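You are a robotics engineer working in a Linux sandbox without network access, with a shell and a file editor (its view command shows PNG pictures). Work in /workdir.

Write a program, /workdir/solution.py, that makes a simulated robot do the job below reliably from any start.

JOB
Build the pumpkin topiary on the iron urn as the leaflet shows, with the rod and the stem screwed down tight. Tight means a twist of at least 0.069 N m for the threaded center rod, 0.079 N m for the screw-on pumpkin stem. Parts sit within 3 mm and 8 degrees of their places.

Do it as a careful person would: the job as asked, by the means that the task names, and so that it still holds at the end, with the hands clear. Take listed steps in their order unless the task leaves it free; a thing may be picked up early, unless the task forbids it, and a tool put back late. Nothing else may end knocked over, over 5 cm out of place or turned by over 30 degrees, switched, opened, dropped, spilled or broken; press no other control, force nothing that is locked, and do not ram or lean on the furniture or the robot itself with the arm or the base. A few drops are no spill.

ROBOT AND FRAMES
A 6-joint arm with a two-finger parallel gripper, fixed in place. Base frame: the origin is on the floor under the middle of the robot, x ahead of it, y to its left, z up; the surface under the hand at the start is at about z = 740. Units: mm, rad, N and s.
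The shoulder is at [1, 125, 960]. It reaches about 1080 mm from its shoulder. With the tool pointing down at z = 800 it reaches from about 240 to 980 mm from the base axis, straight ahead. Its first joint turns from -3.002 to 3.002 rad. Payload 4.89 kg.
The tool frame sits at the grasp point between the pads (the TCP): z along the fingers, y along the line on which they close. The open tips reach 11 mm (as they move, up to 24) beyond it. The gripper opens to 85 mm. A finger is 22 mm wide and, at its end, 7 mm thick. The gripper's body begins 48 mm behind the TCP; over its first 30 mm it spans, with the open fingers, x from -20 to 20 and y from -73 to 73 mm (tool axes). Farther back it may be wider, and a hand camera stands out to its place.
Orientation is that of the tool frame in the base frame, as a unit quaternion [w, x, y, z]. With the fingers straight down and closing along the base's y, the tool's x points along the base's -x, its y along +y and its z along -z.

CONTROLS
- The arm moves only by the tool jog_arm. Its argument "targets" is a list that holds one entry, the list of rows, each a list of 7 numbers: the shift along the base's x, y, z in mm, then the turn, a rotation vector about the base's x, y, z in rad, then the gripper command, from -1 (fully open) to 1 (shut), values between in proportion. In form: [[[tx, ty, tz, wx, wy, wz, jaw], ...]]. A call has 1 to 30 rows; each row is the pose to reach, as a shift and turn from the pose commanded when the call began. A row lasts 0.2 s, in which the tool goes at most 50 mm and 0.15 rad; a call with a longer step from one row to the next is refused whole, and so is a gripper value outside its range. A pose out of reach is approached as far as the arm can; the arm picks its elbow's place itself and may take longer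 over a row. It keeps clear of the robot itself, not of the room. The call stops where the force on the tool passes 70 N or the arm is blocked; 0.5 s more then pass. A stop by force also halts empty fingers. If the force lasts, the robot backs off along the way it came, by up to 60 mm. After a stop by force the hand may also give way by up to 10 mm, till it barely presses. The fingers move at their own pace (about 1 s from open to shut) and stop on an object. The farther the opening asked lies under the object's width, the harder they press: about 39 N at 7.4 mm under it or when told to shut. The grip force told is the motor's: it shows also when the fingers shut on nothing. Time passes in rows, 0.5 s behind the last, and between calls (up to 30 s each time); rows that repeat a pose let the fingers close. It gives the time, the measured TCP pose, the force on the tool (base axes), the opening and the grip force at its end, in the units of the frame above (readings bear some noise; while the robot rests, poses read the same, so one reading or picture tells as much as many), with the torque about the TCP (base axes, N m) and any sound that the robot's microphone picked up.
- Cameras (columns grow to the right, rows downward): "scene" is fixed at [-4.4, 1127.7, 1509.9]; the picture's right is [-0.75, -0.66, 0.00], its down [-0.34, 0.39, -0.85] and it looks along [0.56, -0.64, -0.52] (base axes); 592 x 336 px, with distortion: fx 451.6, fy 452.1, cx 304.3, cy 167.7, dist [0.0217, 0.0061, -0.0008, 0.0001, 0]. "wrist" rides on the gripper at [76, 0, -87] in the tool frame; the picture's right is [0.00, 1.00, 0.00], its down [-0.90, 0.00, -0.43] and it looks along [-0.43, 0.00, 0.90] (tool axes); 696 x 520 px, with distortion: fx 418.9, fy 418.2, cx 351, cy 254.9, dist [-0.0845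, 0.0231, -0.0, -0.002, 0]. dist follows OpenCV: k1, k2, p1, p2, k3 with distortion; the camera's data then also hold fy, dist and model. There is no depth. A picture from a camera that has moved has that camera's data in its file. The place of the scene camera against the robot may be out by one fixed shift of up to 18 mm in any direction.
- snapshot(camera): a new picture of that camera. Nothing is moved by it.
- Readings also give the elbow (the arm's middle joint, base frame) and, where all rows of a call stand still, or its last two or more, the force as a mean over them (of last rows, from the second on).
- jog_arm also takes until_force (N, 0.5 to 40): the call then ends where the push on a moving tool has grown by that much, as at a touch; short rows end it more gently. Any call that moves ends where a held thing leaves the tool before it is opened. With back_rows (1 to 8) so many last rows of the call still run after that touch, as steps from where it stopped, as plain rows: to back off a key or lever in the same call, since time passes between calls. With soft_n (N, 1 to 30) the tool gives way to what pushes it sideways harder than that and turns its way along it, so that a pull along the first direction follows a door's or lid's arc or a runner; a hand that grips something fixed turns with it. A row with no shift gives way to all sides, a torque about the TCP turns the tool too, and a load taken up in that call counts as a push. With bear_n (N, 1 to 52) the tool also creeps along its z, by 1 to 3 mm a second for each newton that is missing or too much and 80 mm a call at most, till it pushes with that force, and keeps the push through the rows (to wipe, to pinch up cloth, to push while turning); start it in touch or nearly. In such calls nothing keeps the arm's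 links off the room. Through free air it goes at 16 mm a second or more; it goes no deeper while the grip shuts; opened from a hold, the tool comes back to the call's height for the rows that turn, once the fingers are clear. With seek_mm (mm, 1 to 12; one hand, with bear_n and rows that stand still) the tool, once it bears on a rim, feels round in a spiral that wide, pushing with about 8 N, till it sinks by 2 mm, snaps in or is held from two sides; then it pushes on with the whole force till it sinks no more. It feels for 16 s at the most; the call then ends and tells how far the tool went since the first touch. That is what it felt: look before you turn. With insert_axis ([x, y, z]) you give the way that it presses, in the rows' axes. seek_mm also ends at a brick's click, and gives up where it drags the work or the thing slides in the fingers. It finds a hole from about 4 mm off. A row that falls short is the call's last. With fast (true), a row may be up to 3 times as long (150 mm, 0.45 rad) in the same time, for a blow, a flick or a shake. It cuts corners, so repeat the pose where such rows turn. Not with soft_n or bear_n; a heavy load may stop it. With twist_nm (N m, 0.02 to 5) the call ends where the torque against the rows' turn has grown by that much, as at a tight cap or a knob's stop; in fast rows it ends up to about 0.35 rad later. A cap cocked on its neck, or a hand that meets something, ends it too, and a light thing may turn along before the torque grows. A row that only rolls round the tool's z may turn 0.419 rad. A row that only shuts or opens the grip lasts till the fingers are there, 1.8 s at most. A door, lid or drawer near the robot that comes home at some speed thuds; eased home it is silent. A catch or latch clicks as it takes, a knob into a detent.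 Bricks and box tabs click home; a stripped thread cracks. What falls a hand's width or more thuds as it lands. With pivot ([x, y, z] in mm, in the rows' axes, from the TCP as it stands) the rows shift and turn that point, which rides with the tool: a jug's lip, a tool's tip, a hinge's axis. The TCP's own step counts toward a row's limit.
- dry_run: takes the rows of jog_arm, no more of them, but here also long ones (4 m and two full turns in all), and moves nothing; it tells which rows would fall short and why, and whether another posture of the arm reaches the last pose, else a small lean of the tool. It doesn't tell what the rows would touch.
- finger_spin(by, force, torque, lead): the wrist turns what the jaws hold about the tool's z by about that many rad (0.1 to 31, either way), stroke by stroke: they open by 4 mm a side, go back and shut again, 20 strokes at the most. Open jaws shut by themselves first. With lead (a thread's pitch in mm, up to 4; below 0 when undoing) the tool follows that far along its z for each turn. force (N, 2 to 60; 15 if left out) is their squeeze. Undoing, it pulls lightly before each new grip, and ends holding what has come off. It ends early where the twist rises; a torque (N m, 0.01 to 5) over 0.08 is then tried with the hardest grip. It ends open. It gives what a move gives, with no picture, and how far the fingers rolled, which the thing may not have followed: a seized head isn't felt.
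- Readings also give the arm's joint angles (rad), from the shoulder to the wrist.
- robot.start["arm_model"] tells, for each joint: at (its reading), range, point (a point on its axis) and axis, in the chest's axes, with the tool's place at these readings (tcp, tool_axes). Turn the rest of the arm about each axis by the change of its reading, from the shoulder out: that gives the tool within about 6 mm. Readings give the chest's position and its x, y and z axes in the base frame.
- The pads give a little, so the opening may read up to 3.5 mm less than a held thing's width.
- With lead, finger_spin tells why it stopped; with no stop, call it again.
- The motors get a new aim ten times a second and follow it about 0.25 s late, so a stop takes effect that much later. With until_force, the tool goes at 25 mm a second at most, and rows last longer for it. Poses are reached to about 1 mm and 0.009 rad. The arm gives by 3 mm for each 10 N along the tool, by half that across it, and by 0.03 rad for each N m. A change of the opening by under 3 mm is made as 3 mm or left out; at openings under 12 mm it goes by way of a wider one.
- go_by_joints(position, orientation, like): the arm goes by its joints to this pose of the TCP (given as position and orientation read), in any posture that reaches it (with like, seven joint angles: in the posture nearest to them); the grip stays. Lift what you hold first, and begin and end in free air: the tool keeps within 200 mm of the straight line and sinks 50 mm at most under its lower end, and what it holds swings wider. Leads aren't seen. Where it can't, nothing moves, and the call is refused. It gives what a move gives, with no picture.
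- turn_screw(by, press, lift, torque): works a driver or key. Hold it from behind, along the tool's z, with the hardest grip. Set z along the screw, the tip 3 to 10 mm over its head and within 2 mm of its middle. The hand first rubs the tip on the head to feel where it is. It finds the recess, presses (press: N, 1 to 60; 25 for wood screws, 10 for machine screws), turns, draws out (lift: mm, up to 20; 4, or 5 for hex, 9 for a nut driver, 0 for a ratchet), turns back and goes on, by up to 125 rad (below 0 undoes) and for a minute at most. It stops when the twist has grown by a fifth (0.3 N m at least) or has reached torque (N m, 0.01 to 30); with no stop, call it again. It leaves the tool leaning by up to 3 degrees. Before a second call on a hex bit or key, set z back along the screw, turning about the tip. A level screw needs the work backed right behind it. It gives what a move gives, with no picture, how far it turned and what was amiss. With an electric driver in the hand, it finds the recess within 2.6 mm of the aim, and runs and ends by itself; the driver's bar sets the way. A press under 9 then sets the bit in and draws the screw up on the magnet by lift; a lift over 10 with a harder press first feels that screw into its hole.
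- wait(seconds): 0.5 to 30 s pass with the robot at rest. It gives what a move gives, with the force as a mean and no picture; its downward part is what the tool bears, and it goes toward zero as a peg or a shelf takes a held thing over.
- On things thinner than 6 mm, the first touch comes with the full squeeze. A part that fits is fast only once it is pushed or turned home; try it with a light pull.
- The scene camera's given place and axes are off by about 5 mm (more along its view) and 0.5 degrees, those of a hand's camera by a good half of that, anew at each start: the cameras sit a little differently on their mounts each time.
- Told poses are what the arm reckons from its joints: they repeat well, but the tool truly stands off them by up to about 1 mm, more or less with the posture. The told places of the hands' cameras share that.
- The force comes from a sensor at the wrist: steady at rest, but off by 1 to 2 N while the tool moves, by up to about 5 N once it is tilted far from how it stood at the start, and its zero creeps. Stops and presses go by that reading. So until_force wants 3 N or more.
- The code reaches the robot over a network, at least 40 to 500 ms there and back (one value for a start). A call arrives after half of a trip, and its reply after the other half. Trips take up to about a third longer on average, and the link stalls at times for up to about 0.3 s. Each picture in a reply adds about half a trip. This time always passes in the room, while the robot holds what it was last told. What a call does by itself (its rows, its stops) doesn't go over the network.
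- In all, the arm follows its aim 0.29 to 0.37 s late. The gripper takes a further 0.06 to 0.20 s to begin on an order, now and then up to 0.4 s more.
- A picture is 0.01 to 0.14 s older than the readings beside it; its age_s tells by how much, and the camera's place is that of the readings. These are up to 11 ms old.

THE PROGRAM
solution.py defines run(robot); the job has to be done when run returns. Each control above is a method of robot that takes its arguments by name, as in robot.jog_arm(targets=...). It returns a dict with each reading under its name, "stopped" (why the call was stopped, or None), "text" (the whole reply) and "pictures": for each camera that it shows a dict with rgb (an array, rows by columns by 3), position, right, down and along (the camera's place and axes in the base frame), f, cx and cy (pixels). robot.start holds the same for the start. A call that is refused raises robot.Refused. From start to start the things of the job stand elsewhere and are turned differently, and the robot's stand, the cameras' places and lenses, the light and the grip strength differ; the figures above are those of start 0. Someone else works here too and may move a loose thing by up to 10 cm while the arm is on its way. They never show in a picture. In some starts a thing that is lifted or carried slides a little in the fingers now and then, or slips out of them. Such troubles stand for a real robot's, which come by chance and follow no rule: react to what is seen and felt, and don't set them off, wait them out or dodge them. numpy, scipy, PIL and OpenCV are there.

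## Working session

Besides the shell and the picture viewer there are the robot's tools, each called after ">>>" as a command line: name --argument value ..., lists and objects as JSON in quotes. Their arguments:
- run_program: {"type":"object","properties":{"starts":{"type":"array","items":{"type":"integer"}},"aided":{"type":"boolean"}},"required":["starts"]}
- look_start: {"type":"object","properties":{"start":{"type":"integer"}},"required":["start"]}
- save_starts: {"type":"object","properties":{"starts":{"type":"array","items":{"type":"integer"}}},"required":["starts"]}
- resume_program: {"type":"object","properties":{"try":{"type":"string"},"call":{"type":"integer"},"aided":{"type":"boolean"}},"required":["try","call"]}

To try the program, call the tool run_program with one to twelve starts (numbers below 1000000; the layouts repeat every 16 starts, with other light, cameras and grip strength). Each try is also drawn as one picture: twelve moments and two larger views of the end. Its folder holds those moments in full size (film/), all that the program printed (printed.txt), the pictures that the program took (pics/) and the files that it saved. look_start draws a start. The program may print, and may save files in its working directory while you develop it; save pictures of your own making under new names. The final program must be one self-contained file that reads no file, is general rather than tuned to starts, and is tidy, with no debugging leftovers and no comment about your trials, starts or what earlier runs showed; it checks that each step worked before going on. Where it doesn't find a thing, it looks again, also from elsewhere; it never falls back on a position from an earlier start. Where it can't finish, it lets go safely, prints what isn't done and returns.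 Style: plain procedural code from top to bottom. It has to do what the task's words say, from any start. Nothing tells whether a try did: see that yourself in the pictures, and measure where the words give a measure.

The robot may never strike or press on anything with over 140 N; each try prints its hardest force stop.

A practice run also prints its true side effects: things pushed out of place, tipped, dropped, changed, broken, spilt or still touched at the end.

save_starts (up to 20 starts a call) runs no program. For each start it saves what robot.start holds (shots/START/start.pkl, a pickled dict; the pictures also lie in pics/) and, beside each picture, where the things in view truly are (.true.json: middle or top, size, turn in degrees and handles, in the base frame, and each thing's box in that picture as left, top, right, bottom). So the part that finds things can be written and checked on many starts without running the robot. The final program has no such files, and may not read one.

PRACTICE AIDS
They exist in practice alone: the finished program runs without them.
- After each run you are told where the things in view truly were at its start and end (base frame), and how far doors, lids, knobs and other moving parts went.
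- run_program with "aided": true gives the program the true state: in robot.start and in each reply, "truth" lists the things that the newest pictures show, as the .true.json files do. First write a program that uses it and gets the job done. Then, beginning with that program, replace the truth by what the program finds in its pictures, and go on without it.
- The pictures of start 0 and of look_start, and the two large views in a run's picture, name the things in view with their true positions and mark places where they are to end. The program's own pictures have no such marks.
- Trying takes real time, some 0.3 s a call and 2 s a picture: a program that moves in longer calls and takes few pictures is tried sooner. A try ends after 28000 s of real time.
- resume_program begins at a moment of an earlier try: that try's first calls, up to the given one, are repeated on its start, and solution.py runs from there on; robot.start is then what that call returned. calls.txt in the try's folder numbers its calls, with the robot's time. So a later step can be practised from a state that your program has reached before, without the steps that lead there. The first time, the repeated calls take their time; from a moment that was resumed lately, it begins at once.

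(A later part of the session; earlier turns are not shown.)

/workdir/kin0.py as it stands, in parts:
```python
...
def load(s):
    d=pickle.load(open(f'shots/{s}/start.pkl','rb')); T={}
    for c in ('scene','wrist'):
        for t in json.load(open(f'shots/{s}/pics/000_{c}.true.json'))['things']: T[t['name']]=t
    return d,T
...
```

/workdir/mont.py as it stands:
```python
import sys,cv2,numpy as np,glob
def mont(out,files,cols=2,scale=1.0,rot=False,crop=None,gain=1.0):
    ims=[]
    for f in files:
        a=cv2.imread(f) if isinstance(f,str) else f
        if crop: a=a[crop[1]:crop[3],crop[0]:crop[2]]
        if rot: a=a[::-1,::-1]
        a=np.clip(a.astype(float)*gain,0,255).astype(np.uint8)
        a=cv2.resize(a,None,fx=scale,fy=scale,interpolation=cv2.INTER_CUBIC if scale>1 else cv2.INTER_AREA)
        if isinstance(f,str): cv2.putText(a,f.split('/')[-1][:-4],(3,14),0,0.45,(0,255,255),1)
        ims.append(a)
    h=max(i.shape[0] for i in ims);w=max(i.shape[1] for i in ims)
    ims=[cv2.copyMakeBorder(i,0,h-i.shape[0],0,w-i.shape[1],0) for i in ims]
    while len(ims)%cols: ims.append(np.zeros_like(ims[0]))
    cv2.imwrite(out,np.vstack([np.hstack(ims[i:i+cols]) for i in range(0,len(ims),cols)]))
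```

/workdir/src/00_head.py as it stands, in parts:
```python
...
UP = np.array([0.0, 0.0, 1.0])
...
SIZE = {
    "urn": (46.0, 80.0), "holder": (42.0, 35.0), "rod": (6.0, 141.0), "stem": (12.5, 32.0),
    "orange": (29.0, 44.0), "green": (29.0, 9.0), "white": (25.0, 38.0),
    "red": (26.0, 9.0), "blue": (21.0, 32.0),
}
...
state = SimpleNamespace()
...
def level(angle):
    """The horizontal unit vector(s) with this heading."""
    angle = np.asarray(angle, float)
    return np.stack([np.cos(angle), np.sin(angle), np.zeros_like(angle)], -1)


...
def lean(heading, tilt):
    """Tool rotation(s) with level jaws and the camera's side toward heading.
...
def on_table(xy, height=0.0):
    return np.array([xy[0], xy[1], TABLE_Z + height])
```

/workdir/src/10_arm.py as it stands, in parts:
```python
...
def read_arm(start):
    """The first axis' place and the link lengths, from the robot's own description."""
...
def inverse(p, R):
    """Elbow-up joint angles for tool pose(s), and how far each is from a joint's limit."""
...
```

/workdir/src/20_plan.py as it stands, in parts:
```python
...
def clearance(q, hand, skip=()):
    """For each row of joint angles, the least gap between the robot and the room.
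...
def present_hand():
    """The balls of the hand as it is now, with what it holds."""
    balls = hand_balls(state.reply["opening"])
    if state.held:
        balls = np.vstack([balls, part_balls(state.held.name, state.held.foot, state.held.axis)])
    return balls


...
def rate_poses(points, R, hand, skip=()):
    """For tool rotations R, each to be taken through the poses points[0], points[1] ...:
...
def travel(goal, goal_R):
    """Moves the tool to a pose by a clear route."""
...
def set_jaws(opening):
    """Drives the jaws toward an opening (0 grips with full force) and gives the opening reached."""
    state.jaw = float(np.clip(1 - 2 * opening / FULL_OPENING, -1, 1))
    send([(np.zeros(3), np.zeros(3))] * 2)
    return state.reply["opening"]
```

View /workdir/v/a.png

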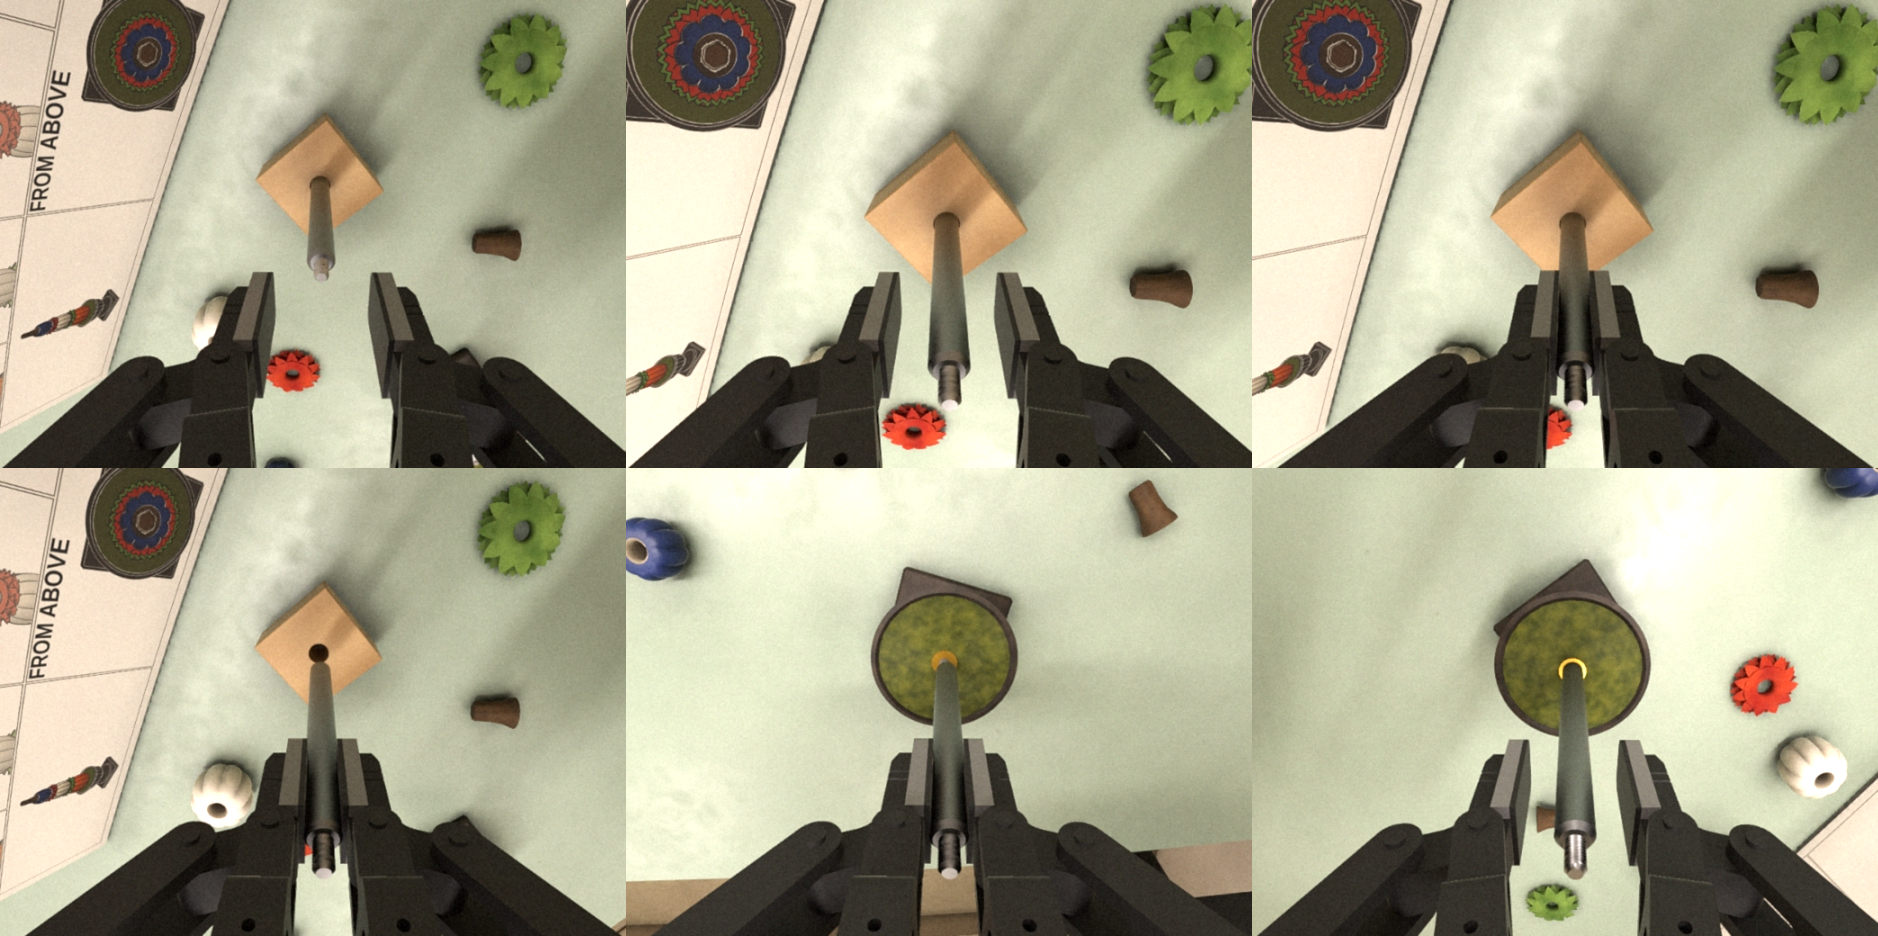

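View /workdir/v/b.png

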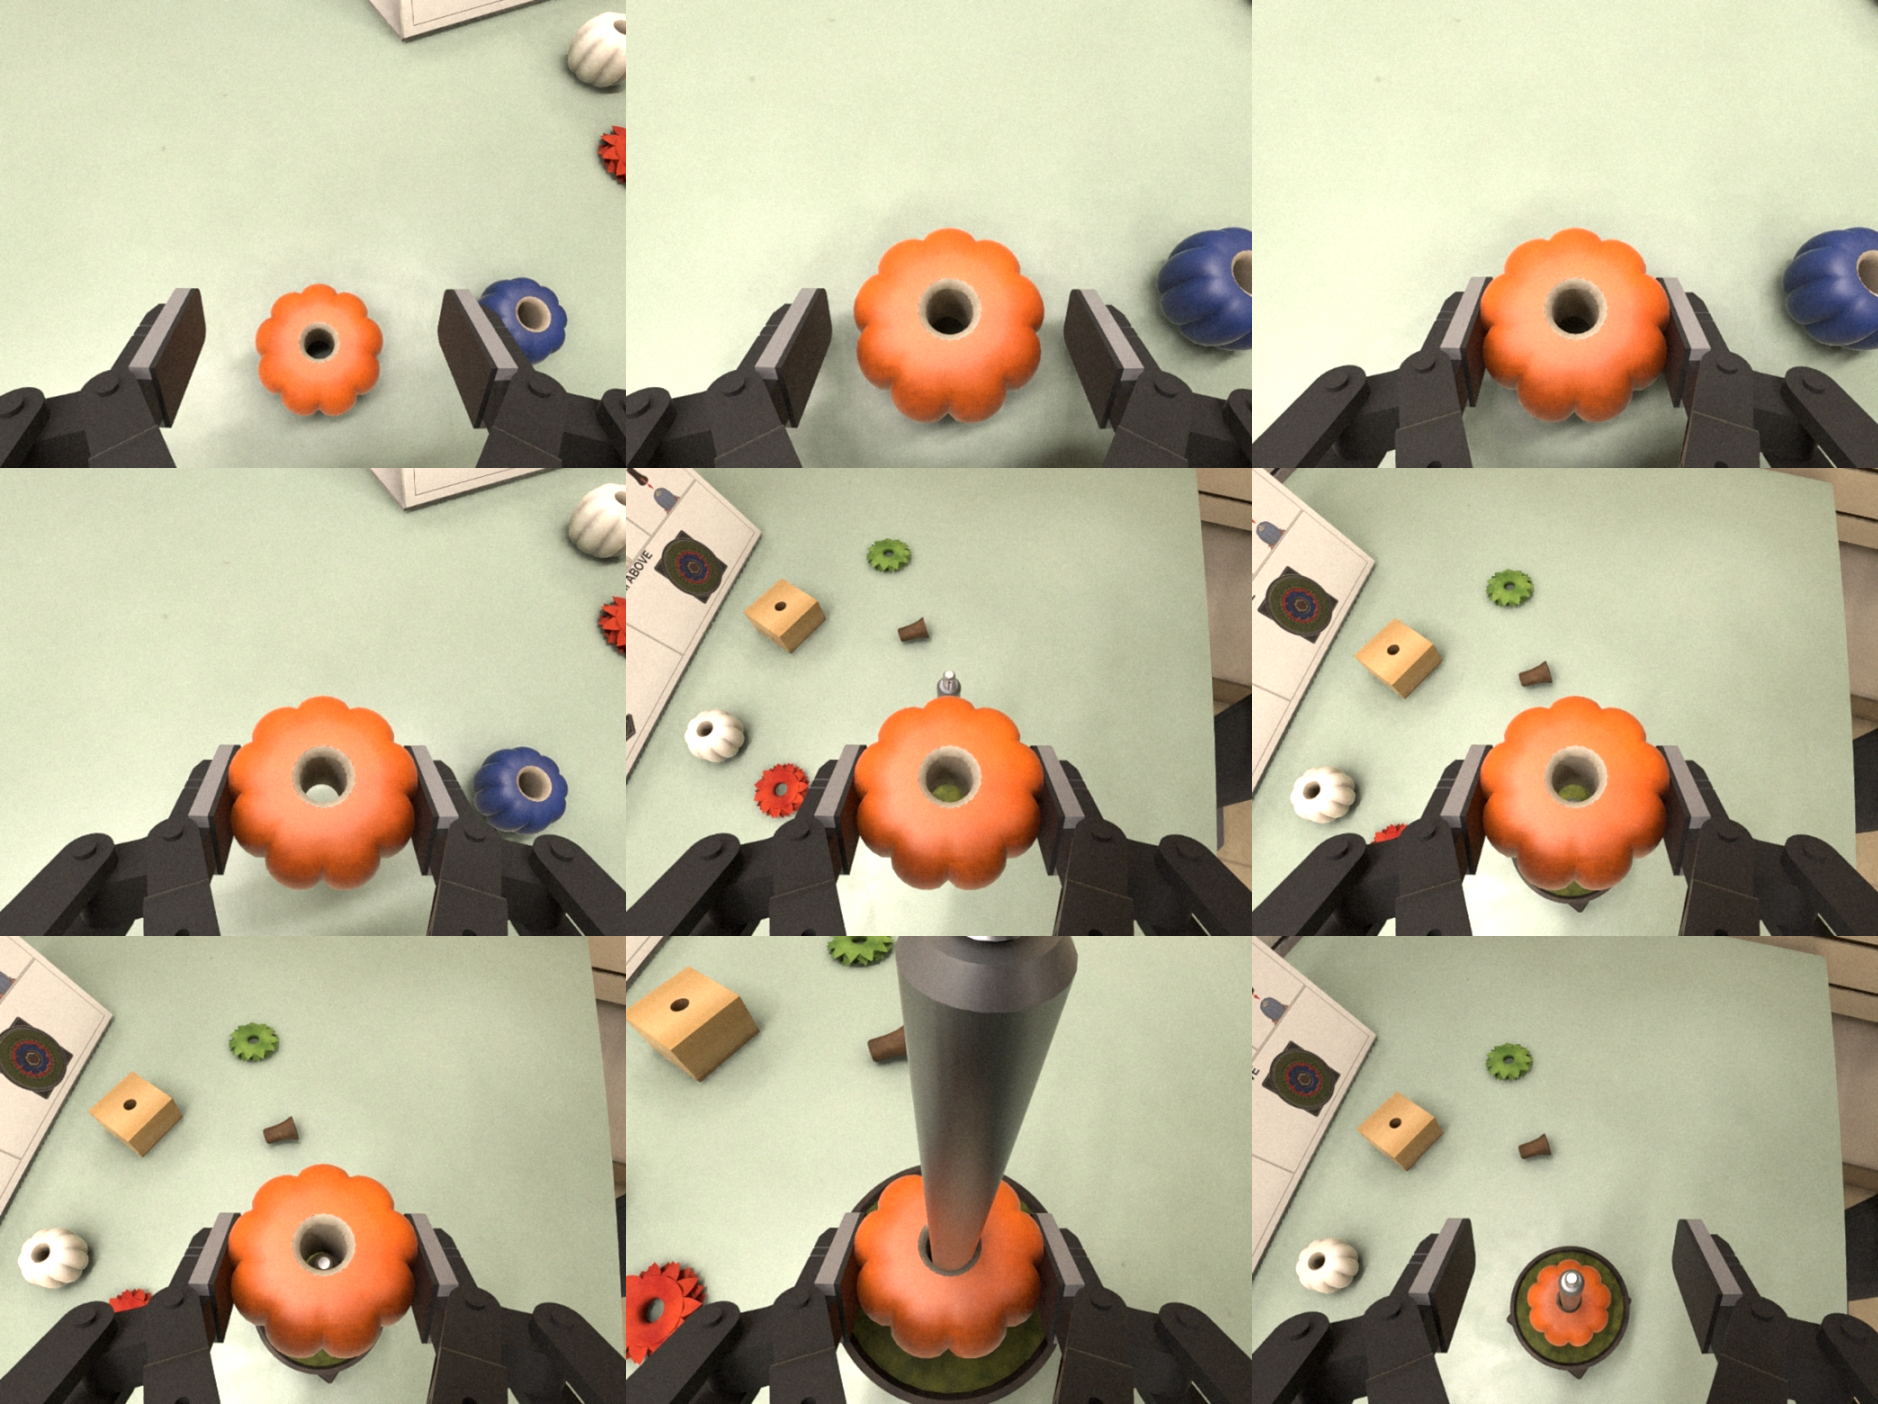

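```bash
cd /workdir && python3 -c "
import pickle
from mont import mont
L=pickle.load(open('runs/013_start4/log.pkl','rb'))
T=('hover','gripped','back','entered','placed')
mont('v/a.png',[l[1]['rgb'][:,:,::-1] for l in L if len(l[0])>1 and l[0][1] in('green','white','red','blue') and l[0][0] in T],5,1.0,gain=1.2,crop=(160,150,540,500))
"
```

```text
(no output)
```

View /workdir/v/a.png

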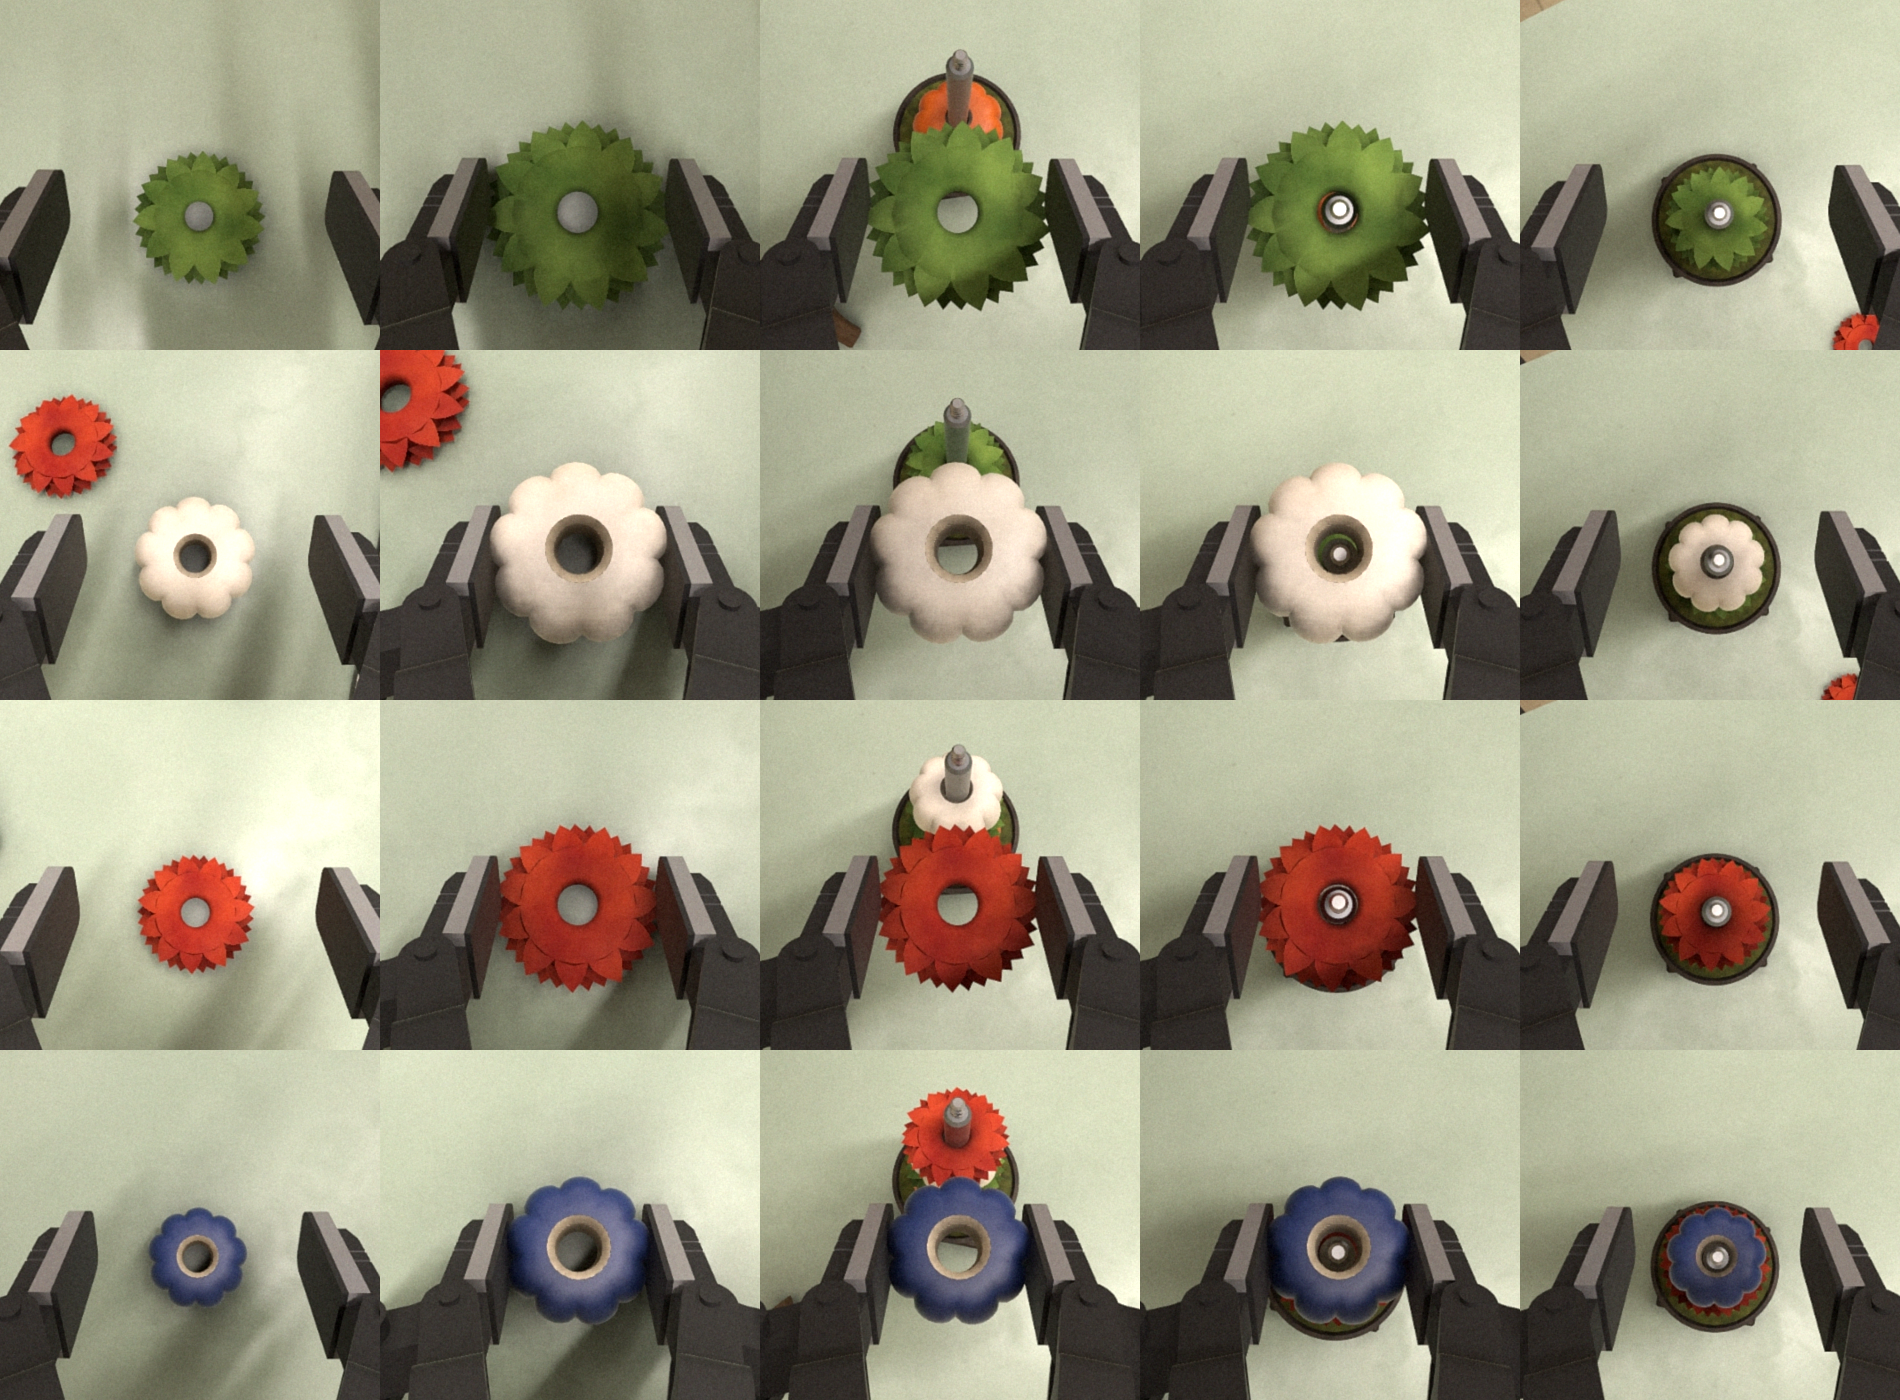

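```bash
cd /workdir && tail -8 runs/013_start4/calls.txt && ls runs/013_start4 && tail -5 runs/013_start4/printed.txt && python3 -c "
import pickle,json
L=pickle.load(open('runs/013_start4/log.pkl','rb'))
for t in L[1][3]+L[19][3]: print(t)
print(L[-1][2])
s=pickle.load(open('shots/4/start.pkl','rb'))
exec(open('src/00_head.py').read()+open('src/10_arm.py').read())
print(read_arm(s))
"
```

```text
214 408.3 s snapshot
215 410.7 s jog_arm
216 410.9 s snapshot
217 412.5 s jog_arm
218 414.2 s jog_arm
219 414.4 s snapshot
220 414.6 s snapshot
221 414.9 s snapshot
calls.txt
film
film.png
log.pkl
pics
printed.txt
solution.py
entered t 408.1 [530.3, 261.2, 963.2] F [0.2, -0.2, -0.3] T [0.11, -0.07, 0.0] op 42.5 None
seated t 410.7 [530.2, 261.1, 937.8] F [-0.6, -0.5, 0.3] T [0.17, -0.06, -0.02] op 42.5 stopped in row 7: the force on the tool changed by as much a
   dz [-0.1  0.1 -0.2]
open t 412.5 [530.2, 261.1, 937.8] F [-0.9, -0.9, -0.6] T [0.19, -0.03, -0.04] op 53.6 None
{'name': 'small blue stacking pumpkin', 'centre': [524.0, 262.0, 928.0], 'size': [42.0, 42.0, 32.0], 'yaw': -12.0, 'tilt': 0, 'foot_top_z': [912.0, 944.0]} [524.0, 262.0, 780.0]
{'name': 'cast iron urn', 'centre': [524.0, 262.0, 780.0], 'size': [92.0, 92.0, 80.0], 'yaw': -111.0, 'tilt': 0, 'foot_top_z': [740.0, 820.0]}
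{'name': 'large orange stacking pumpkin', 'centre': [633.0, 563.0, 762.0], 'size': [58.0, 58.0, 44.0], 'yaw': 40.0, 'tilt': 0, 'foot_top_z': [740.0, 784.0]}
{'name': 'green leaf collar', 'centre': [674.0, -2.0, 744.0], 'size': [58.0, 58.0, 9.0], 'yaw': 133.0, 'tilt': 0, 'foot_top_z': [740.0, 749.0]}
{'name': 'medium white stacking pumpkin', 'centre': [757.0, 286.0, 759.0], 'size': [50.0, 50.0, 38.0], 'yaw': -68.0, 'tilt': 0, 'foot_top_z': [740.0, 778.0]}
{'name': 'red leaf collar', 'centre': [675.0, 316.0, 744.0], 'size': [52.0, 52.0, 9.0], 'yaw': 108.0, 'tilt': 0, 'foot_top_z': [740.0, 749.0]}
{'name': 'small blue stacking pumpkin', 'centre': [611.0, 464.0, 756.0], 'size': [42.0, 42.0, 32.0], 'yaw': -52.0, 'tilt': 0, 'foot_top_z': [740.0, 772.0]}
{'name': 'threaded center rod', 'centre': [752.0, 132.0, 815.0], 'size': [12.0, 12.0, 141.0], 'yaw': -110.0, 'tilt': 0, 'foot_top_z': [745.0, 886.0]}
{'name': 'screw-on pumpkin stem', 'centre': [605.0, 111.0, 750.0], 'size': [25.0, 25.0, 32.0], 'yaw': 89.0, 'tilt': 98, 'foot_top_z': [733.0, 767.0]}
{'name': 'cast iron urn', 'centre': [524.0, 262.0, 780.0], 'size': [92.0, 92.0, 80.0], 'yaw': -111.0, 'tilt': 0, 'foot_top_z': [740.0, 820.0]}
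{'name': 'large orange stacking pumpkin', 'centre': [509.0, 320.0, 984.0], 'size': [58.0, 58.0, 44.0], 'yaw': -15.0, 'tilt': 0, 'foot_top_z': [962.0, 1006.0]}
{'name': 'green leaf collar', 'centre': [674.0, -2.0, 744.0], 'size': [58.0, 58.0, 9.0], 'yaw': 133.0, 'tilt': 0, 'foot_top_z': [740.0, 749.0]}
{'name': 'medium white stacking pumpkin', 'centre': [757.0, 286.0, 759.0], 'size': [50.0, 50.0, 38.0], 'yaw': -68.0, 'tilt': 0, 'foot_top_z': [740.0, 778.0]}
{'name': 'red leaf collar', 'centre': [675.0, 316.0, 744.0], 'size': [52.0, 52.0, 9.0], 'yaw': 108.0, 'tilt': 0, 'foot_top_z': [740.0, 749.0]}
{'name': 'small blue stacking pumpkin', 'centre': [611.0, 464.0, 756.0], 'size': [42.0, 42.0, 32.0], 'yaw': -52.0, 'tilt': 0, 'foot_top_z': [740.0, 772.0]}
{'name': 'threaded center rod', 'centre': [524.0, 262.0, 882.0], 'size': [12.0, 12.0, 141.0], 'yaw': -50.0, 'tilt': 0, 'foot_top_z': [812.0, 953.0]}
{'name': 'screw-on pumpkin stem', 'centre': [605.0, 111.0, 750.0], 'size': [25.0, 25.0, 32.0], 'yaw': 89.0, 'tilt': 98, 'foot_top_z': [733.0, 767.0]}
{'name': 'rod holder', 'centre': [752.0, 132.0, 757.0], 'size': [60.0, 60.0, 35.0], 'yaw': -110.0, 'tilt': 0, 'foot_top_z': [740.0, 775.0]}
{'stopped': None, 'text': "t: 414.2\nposition: [530.4, 261.1, 998.1]\norientation: [-0.348, 0.082, 0.933, 0.032]\ncontact_force: [-0.8, -0.9, -0.9]\nft_torque: [0.2, 0.0, -0.06]\nopening: 54.0\nfinger_force: 0.0\njoint angles: [0.154, 0.48, 0.0, 1.328, 1.122, 1.356, 0.251]\nelbow: [253.0, 37.0, 1337.0]\njoints allow a turn about the tool's z of: [2.793, -3.316]\nchest position: [0.1, 0.0, 959.9]\nchest axes: [[1.0, 0.0, 0.0], [0.0, 1.0, 0.0], [0.0, 0.0, 1.0]]", 't': 414.2, 'position': [530.4, 261.1, 998.1], 'orientation': [-0.348, 0.082, 0.933, 0.032], 'contact_force': [-0.8, -0.9, -0.9], 'ft_torque':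 [0.2, 0.0, -0.06], 'opening': 54.0, 'finger_force': 0.0, 'joint angles': [0.154, 0.48, 0.0, 1.328, 1.122, 1.356, 0.251], 'elbow': [253.0, 37.0, 1337.0], "joints allow a turn about the tool's z of": [2.793, -3.316], 'chest position': [0.1, 0.0, 959.9], 'chest axes': [[1.0, 0.0, 0.0], [0.0, 1.0, 0.0], [0.0, 0.0, 1.0]], 'truth': [{'name': 'cast iron urn', 'centre': [524.0, 262.0, 780.0], 'size': [92.0, 92.0, 80.0], 'yaw': -111.0, 'tilt': 0, 'foot_top_z': [740.0, 820.0]}, {'name': 'large orange stacking pumpkin', 'centre': [525.0, 262.0, 834.0], 'size': [58.0, 58.0, 44.0], 'yaw': -16.0, 'tilt': 0, 'foot_top_z': [812.0, 856.0]}, {'name': 'green leaf collar', 'centre': [525.0, 262.0, 860.0], 'size': [58.0, 58.0, 9.0], 'yaw': 18.0, 'tilt': 0, 'foot_top_z': [856.0, 865.0]}, {'name': 'medium white stacking pumpkin', 'centre': [524.0, 262.0, 884.0], 'size': [50.0, 50.0, 38.0], 'yaw': -22.0, 'tilt': 0, 'foot_top_z': [865.0, 903.0]}, {'name': 'red leaf collar', 'centre': [524.0, 262.0, 907.0], 'size': [52.0, 52.0, 9.0], 'yaw': 138.0, 'tilt': 0, 'foot_top_z': [903.0, 912.0]}, {'name': 'small blue stacking pumpkin', 'centre': [524.0, 262.0, 928.0], 'size': [42.0, 42.0, 32.0], 'yaw': -12.0, 'tilt': 0, 'foot_top_z': [912.0, 944.0]}, {'name': 'threaded center rod', 'centre': [524.0, 262.0, 882.0], 'size': [12.0, 12.0, 141.0], 'yaw': -50.0, 'tilt': 0, 'foot_top_z': [812.0, 953.0]}, {'name': 'screw-on pumpkin stem', 'centre': [605.0, 111.0, 750.0], 'size': [25.0, 25.0, 32.0], 'yaw': 89.0, 'tilt': 98, 'foot_top_z': [733.0, 767.0]}, {'name': 'rod holder', 'centre': [752.0, 132.0, 757.0], 'size': [60.0, 60.0, 35.0], 'yaw': -110.0, 'tilt': 0, 'foot_top_z': [740.0, 775.0]}, {'name': 'topiary leaflet', 'centre': [942.0, 216.0, 873.0], 'size': [420.0, 193.0, 265.0], 'yaw': -86.0, 'tilt': 0, 'foot_top_z':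 [740.0, 1005.0]}]}
namespace(base=array([ 60.,   0., 960.]), upper=np.float64(425.00968751651214), fore=np.float64(392.00417001304635), side=np.float64(134.00125999999997), link=np.float64(99.95639000000001), hand=np.float64(241.99765999999997))
```

```bash
cd /workdir && cat > x_base.py <<'EOF'

import pickle
LOG=[]
KEY={'urn':'cast','holder':'holder','rod':'threaded','orange':'orange','green':'green','white':'white','red':'red leaf','blue':'blue','stem':'stem'}
def shot(tag):
    r=state.robot.snapshot(camera='wrist'); LOG.append((tag,r['pictures']['wrist'],{k:x for k,x in state.reply.items() if k!='pictures'},r.get('truth'))); return r
def tr(name):
    for cam in ('scene','wrist'):
        for t in state.robot.snapshot(camera=cam)['truth']:
            if KEY[name] in t['name']: return {k:x for k,x in t.items() if k not in('name','size')}
def sh(tag):
    r=state.reply; print(tag,'t',r['t'],r['position'],'F',r['contact_force'],'T',r['ft_torque'],'op',r['opening'],r['stopped'] and r['stopped'][:60])
def setup4(robot):
    state.robot=robot; state.jaw=1-2*54/85.2; state.held=None
    state.reply=robot.wait(seconds=0.5)
    state.arm=SimpleNamespace(base=np.array([60.,0,960]),upper=425.,fore=392.,side=134.,link=100.,hand=242.)
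    state.leaflet=(np.array([845.,209,740]),level(np.radians(4))); state.room=np.array([[1.,0,-2000]])
    state.things={'urn':SimpleNamespace(foot=np.array([524.,262,740]),axis=UP),'rod':SimpleNamespace(foot=np.array([524.,262,812]),axis=UP),
      'orange':SimpleNamespace(foot=np.array([524.,262,812]),axis=UP),'white':SimpleNamespace(foot=np.array([524.,262,865]),axis=UP),'blue':SimpleNamespace(foot=np.array([524.,262,912]),axis=UP),
      'holder':SimpleNamespace(foot=np.array([752.,132,740]),axis=UP)}
EOF
cat > x_stem1.py <<'EOF'
def run(robot):
  try:
    setup4(robot); c=np.array([605.,111,750]); set_jaws(60)
    for h,t,dz in [(0,41,25),(90,41,25),(270,41,25),(0,-30,35),(270,-30,35),(180,-30,35),(0,-42,22),(180,-42,22),(270,0,20),(0,0,20),(180,0,20)]:
        R=lean(np.radians(h),np.radians(t)); p=c+dz*UP-5*R[:,2]
        q,sl=inverse(p,R); g=clearance(q,present_hand())[0]; print(h,t,sl,g)
        if sl<0 or g<5: continue
        try: travel(p,R); shot(('look',h,t))
        except Setback as e: print(e)
  finally:
    pickle.dump(LOG,open('log.pkl','wb'))
EOF
cat src/00_head.py src/10_arm.py src/20_plan.py src/30_see.py src/35_room.py x_base.py x_stem1.py > solution.py
```

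```text
(no output)
```

>>> resume_program --try "013_start4" --call 221 --aided true

```text
start 4: the program ran to its end; ended at 444 s after 15 calls; force stops 0; side effects: none; picture: runs/014_start4/film.png
truly, at the start (base frame, mm): cast iron urn middle [524.0, 262.0, 780.0], turned -111.0 degrees; large orange stacking pumpkin middle [633.0, 563.0, 762.0], turned 40.0 degrees; green leaf collar middle [674.0, -2.0, 744.0], turned 133.0 degrees; medium white stacking pumpkin middle [757.0, 286.0, 759.0], turned -68.0 degrees; red leaf collar middle [675.0, 316.0, 744.0], turned 108.0 degrees; small blue stacking pumpkin middle [611.0, 464.0, 756.0], turned -52.0 degrees; threaded center rod middle [752.0, 132.0, 815.0], turned -110.0 degrees; screw-on pumpkin stem middle [605.0, 111.0, 750.0], turned 89.0 degrees
truly, at the end (base frame, mm): cast iron urn middle [524.0, 262.0, 780.0], turned -111.0 degrees; large orange stacking pumpkin middle [525.0, 262.0, 834.0], turned -16.0 degrees; green leaf collar middle [525.0, 262.0, 860.0], turned 18.0 degrees; medium white stacking pumpkin middle [524.0, 262.0, 884.0], turned -22.0 degrees; red leaf collar middle [524.0, 262.0, 907.0], turned 138.0 degrees; small blue stacking pumpkin middle [524.0, 262.0, 928.0], turned -12.0 degrees; screw-on pumpkin stem middle [618.0, 116.0, 750.0], turned 18.0 degrees; rod holder middle [752.0, 132.0, 757.0], turned -110.0 degrees; topiary leaflet middle [942.0, 216.0, 873.0], turned -86.0 degrees
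0 41 -0.1758110545069882 43.85135477172249
90 41 0.45415686880915 56.29870027506118
270 41 0.33884500573485266 -21.188688204001053
0 -30 -0.19170219414120693 37.70061658730128
270 -30 0.6181869657714316 59.78972463563349
180 -30 0.43175091341022664 52.176139683944655
0 -42 -0.19745902589926123 -1.6556621411508559
180 -42 0.37286378362183203 33.34433791334607
270 0 0.7534596387505528 52.07144531299039
0 0 -0.1791950927622432 65.75247188489513
180 0 0.7534596387505528 65.75247188489513
```

```bash
cd /workdir && python3 -c "
import pickle
from mont import mont
L=pickle.load(open('runs/014_start4/log.pkl','rb'))
for l in L: print(l[0],l[2]['position'],[ (t['centre'],t['yaw'],t['tilt']) for t in l[3] if 'stem' in t['name']])
mont('v/a.png',[l[1]['rgb'][:,:,::-1] for l in L],4,1.5,gain=1.5,crop=(200,130,510,470))
"
```

```text
('look', 90, 41) [604.9, 108.1, 778.9] [([605.0, 111.0, 750.0], 89.0, 98)]
('look', 270, -30) [605.0, 108.4, 789.6] [([618.0, 116.0, 750.0], 18.0, 98)]
('look', 180, -30) [602.4, 111.0, 789.3] [([618.0, 116.0, 750.0], 18.0, 98)]
('look', 180, -42) [601.4, 110.9, 775.0] [([618.0, 116.0, 750.0], 18.0, 98)]
('look', 270, 0) [605.4, 110.9, 774.8] [([618.0, 116.0, 750.0], 18.0, 98)]
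('look', 180, 0) [605.1, 110.9, 775.2] [([618.0, 116.0, 750.0], 18.0, 98)]
```

View /workdir/v/a.png

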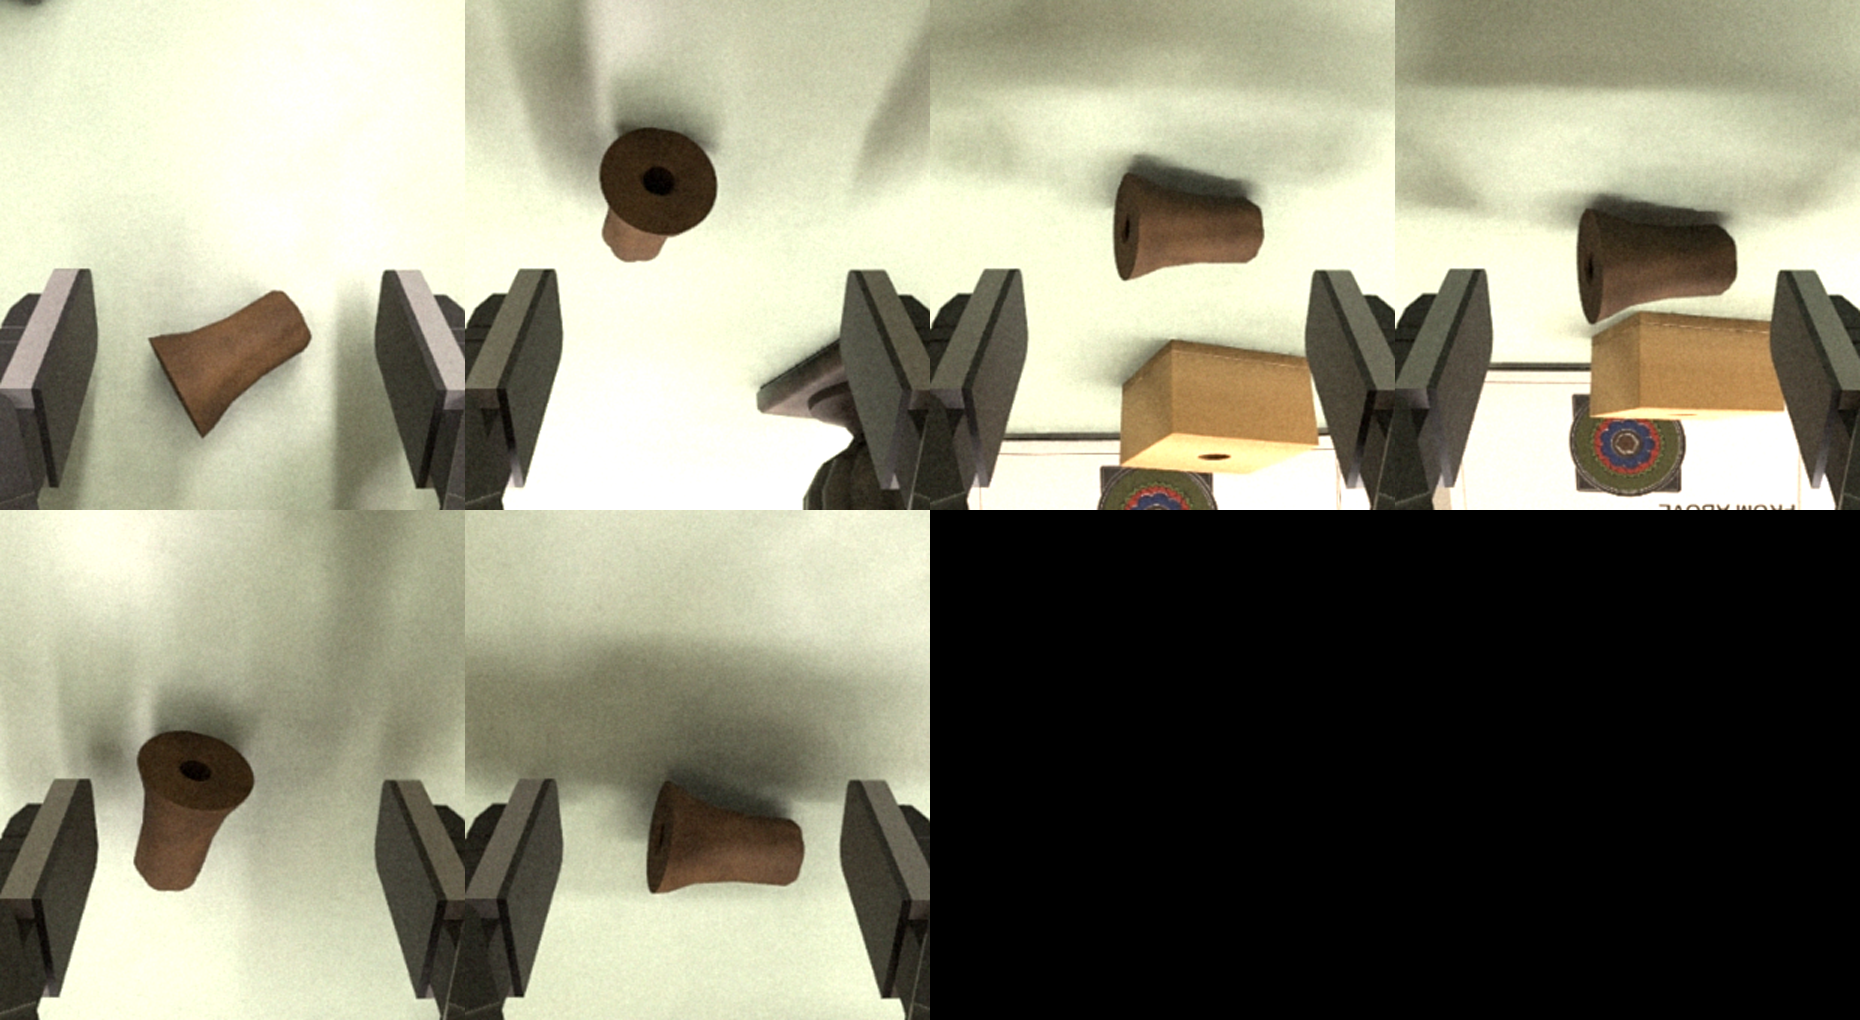

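```bash
cd /workdir && head -50 runs/013_start4/calls.txt | tr '\n' ';'; cat > x_prof.py <<'EOF'
def run(robot):
  try:
    setup4(robot); print(robot.snapshot(camera='wrist').keys())
    P={'urn':(524,262),'holder':(752,132),'orange':(633,563),'green':(674,-2),'white':(757,286),'red':(675,316),'blue':(611,464),'stem':(605,111)}
    state.things={n:SimpleNamespace(foot=on_table(p),axis=UP) for n,p in P.items()}; state.things['rod']=SimpleNamespace(foot=on_table(P['holder'],5),axis=UP)
    set_jaws(85.2); H=np.radians(np.arange(0,360,10))
    for n in ('orange','blue','red','white','rod','green'):
      for t,dz,back in [(-40,SIZE[n][1]/2+25,25),(-15,SIZE[n][1]/2+20,20),(15,SIZE[n][1]/2+20,20)]:
        c=state.things[n].foot+SIZE[n][1]/2*UP
        R=lean(H,np.radians(t)); p=c+dz*UP-back*R[...,2]
        gap,cost=rate_poses([p],R,present_hand()); i=np.argmax(np.minimum(gap,15)-cost); print(n,t,gap[i])
        if gap[i]<5: continue
        try: travel(p[i],R[i]); shot(('look',n,t))
        except Setback as e: print(e)
  finally:
    pickle.dump(LOG,open('log.pkl','wb'))
EOF
cat src/00_head.py src/10_arm.py src/20_plan.py src/30_see.py src/35_room.py x_base.py x_prof.py > solution.py
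```

```text
1 4.4 s jog_arm;2 4.6 s snapshot;3 7.3 s jog_arm;4 7.5 s snapshot;5 11.7 s jog_arm;6 13.8 s jog_arm;7 14.0 s snapshot;8 19.0 s jog_arm;9 20.5 s jog_arm;10 20.7 s snapshot;11 24.9 s jog_arm;12 26.2 s jog_arm;13 26.4 s snapshot;14 30.6 s jog_arm;15 31.9 s jog_arm;16 32.0 s snapshot;17 36.2 s jog_arm;18 37.5 s jog_arm;19 37.7 s snapshot;20 41.7 s jog_arm;21 41.9 s snapshot;22 46.1 s jog_arm;23 50.0 s jog_arm;24 50.2 s snapshot;25 52.4 s jog_arm;26 55.6 s jog_arm;27 55.8 s snapshot;28 59.4 s jog_arm;29 59.5 s snapshot;30 61.5 s jog_arm;31 61.7 s snapshot;32 63.3 s jog_arm;33 63.5 s snapshot;34 66.9 s jog_arm;35 68.2 s jog_arm;36 68.3 s snapshot;37 71.0 s jog_arm;38 75.5 s jog_arm;39 79.6 s jog_arm;40 82.7 s jog_arm;41 84.3 s jog_arm;42 88.4 s jog_arm;43 92.5 s jog_arm;44 95.6 s jog_arm;45 97.5 s jog_arm;46 97.7 s snapshot;47 102.6 s jog_arm;48 106.7 s jog_arm;49 109.8 s jog_arm;50 111.5 s jog_arm;
```

>>> resume_program --try "013_start4" --call 2 --aided true

```text
start 4: the program ran to its end; ended at 75 s after 42 calls; force stops 0; side effects: none; picture: runs/015_start4/film.png
truly, at the start (base frame, mm): cast iron urn middle [524.0, 262.0, 780.0], turned -111.0 degrees; large orange stacking pumpkin middle [633.0, 563.0, 762.0], turned 40.0 degrees; green leaf collar middle [674.0, -2.0, 744.0], turned 133.0 degrees; medium white stacking pumpkin middle [757.0, 286.0, 759.0], turned -68.0 degrees; red leaf collar middle [675.0, 316.0, 744.0], turned 108.0 degrees; small blue stacking pumpkin middle [611.0, 464.0, 756.0], turned -52.0 degrees; threaded center rod middle [752.0, 132.0, 815.0], turned -110.0 degrees; screw-on pumpkin stem middle [605.0, 111.0, 750.0], turned 89.0 degrees
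truly, at the end (base frame, mm): cast iron urn middle [524.0, 262.0, 780.0], turned -111.0 degrees; large orange stacking pumpkin middle [633.0, 563.0, 762.0], turned 40.0 degrees; green leaf collar middle [674.0, -2.0, 744.0], turned 133.0 degrees; medium white stacking pumpkin middle [757.0, 286.0, 759.0], turned -68.0 degrees; red leaf collar middle [675.0, 316.0, 744.0], turned 108.0 degrees; small blue stacking pumpkin middle [611.0, 464.0, 756.0], turned -52.0 degrees; threaded center rod middle [752.0, 132.0, 815.0], turned -110.0 degrees; screw-on pumpkin stem middle [605.0, 111.0, 750.0], turned 89.0 degrees; rod holder middle [752.0, 132.0, 757.0], turned -110.0 degrees; topiary leaflet middle [942.0, 216.0, 873.0], turned -86.0 degrees
dict_keys(['stopped', 'text', 'taken', 'truth', 'pictures'])
orange -40 35.49279293222589
orange -15 31.481868141229747
orange 15 31.481868138092622
blue -40 40.13274886340817
blue -15 29.73236457572537
blue 15 36.20555474705923
red -40 23.51301056516491
red -15 27.551108513303923
red 15 27.79828437654143
white -40 37.68711756786075
white -15 33.70757142486444
white 15 33.70757137892146
rod -40 49.3809133215886
rod -15 45.68559698450834
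rod 15 45.68559700528109
green -40 19.521605538048085
green -15 31.481868116635823
green 15 31.481868097355836
```

```bash
cd /workdir && python3 -c "
import pickle
from mont import mont
L=pickle.load(open('runs/015_start4/log.pkl','rb'))
o=[L[i] for k in range(3) for i in range(k,18,3)]
mont('v/a.png',[l[1]['rgb'][:,:,::-1] for l in o],6,1.1,gain=1.3,crop=(210,20,490,430),rot=True)
"
```

```text
(no output)
```

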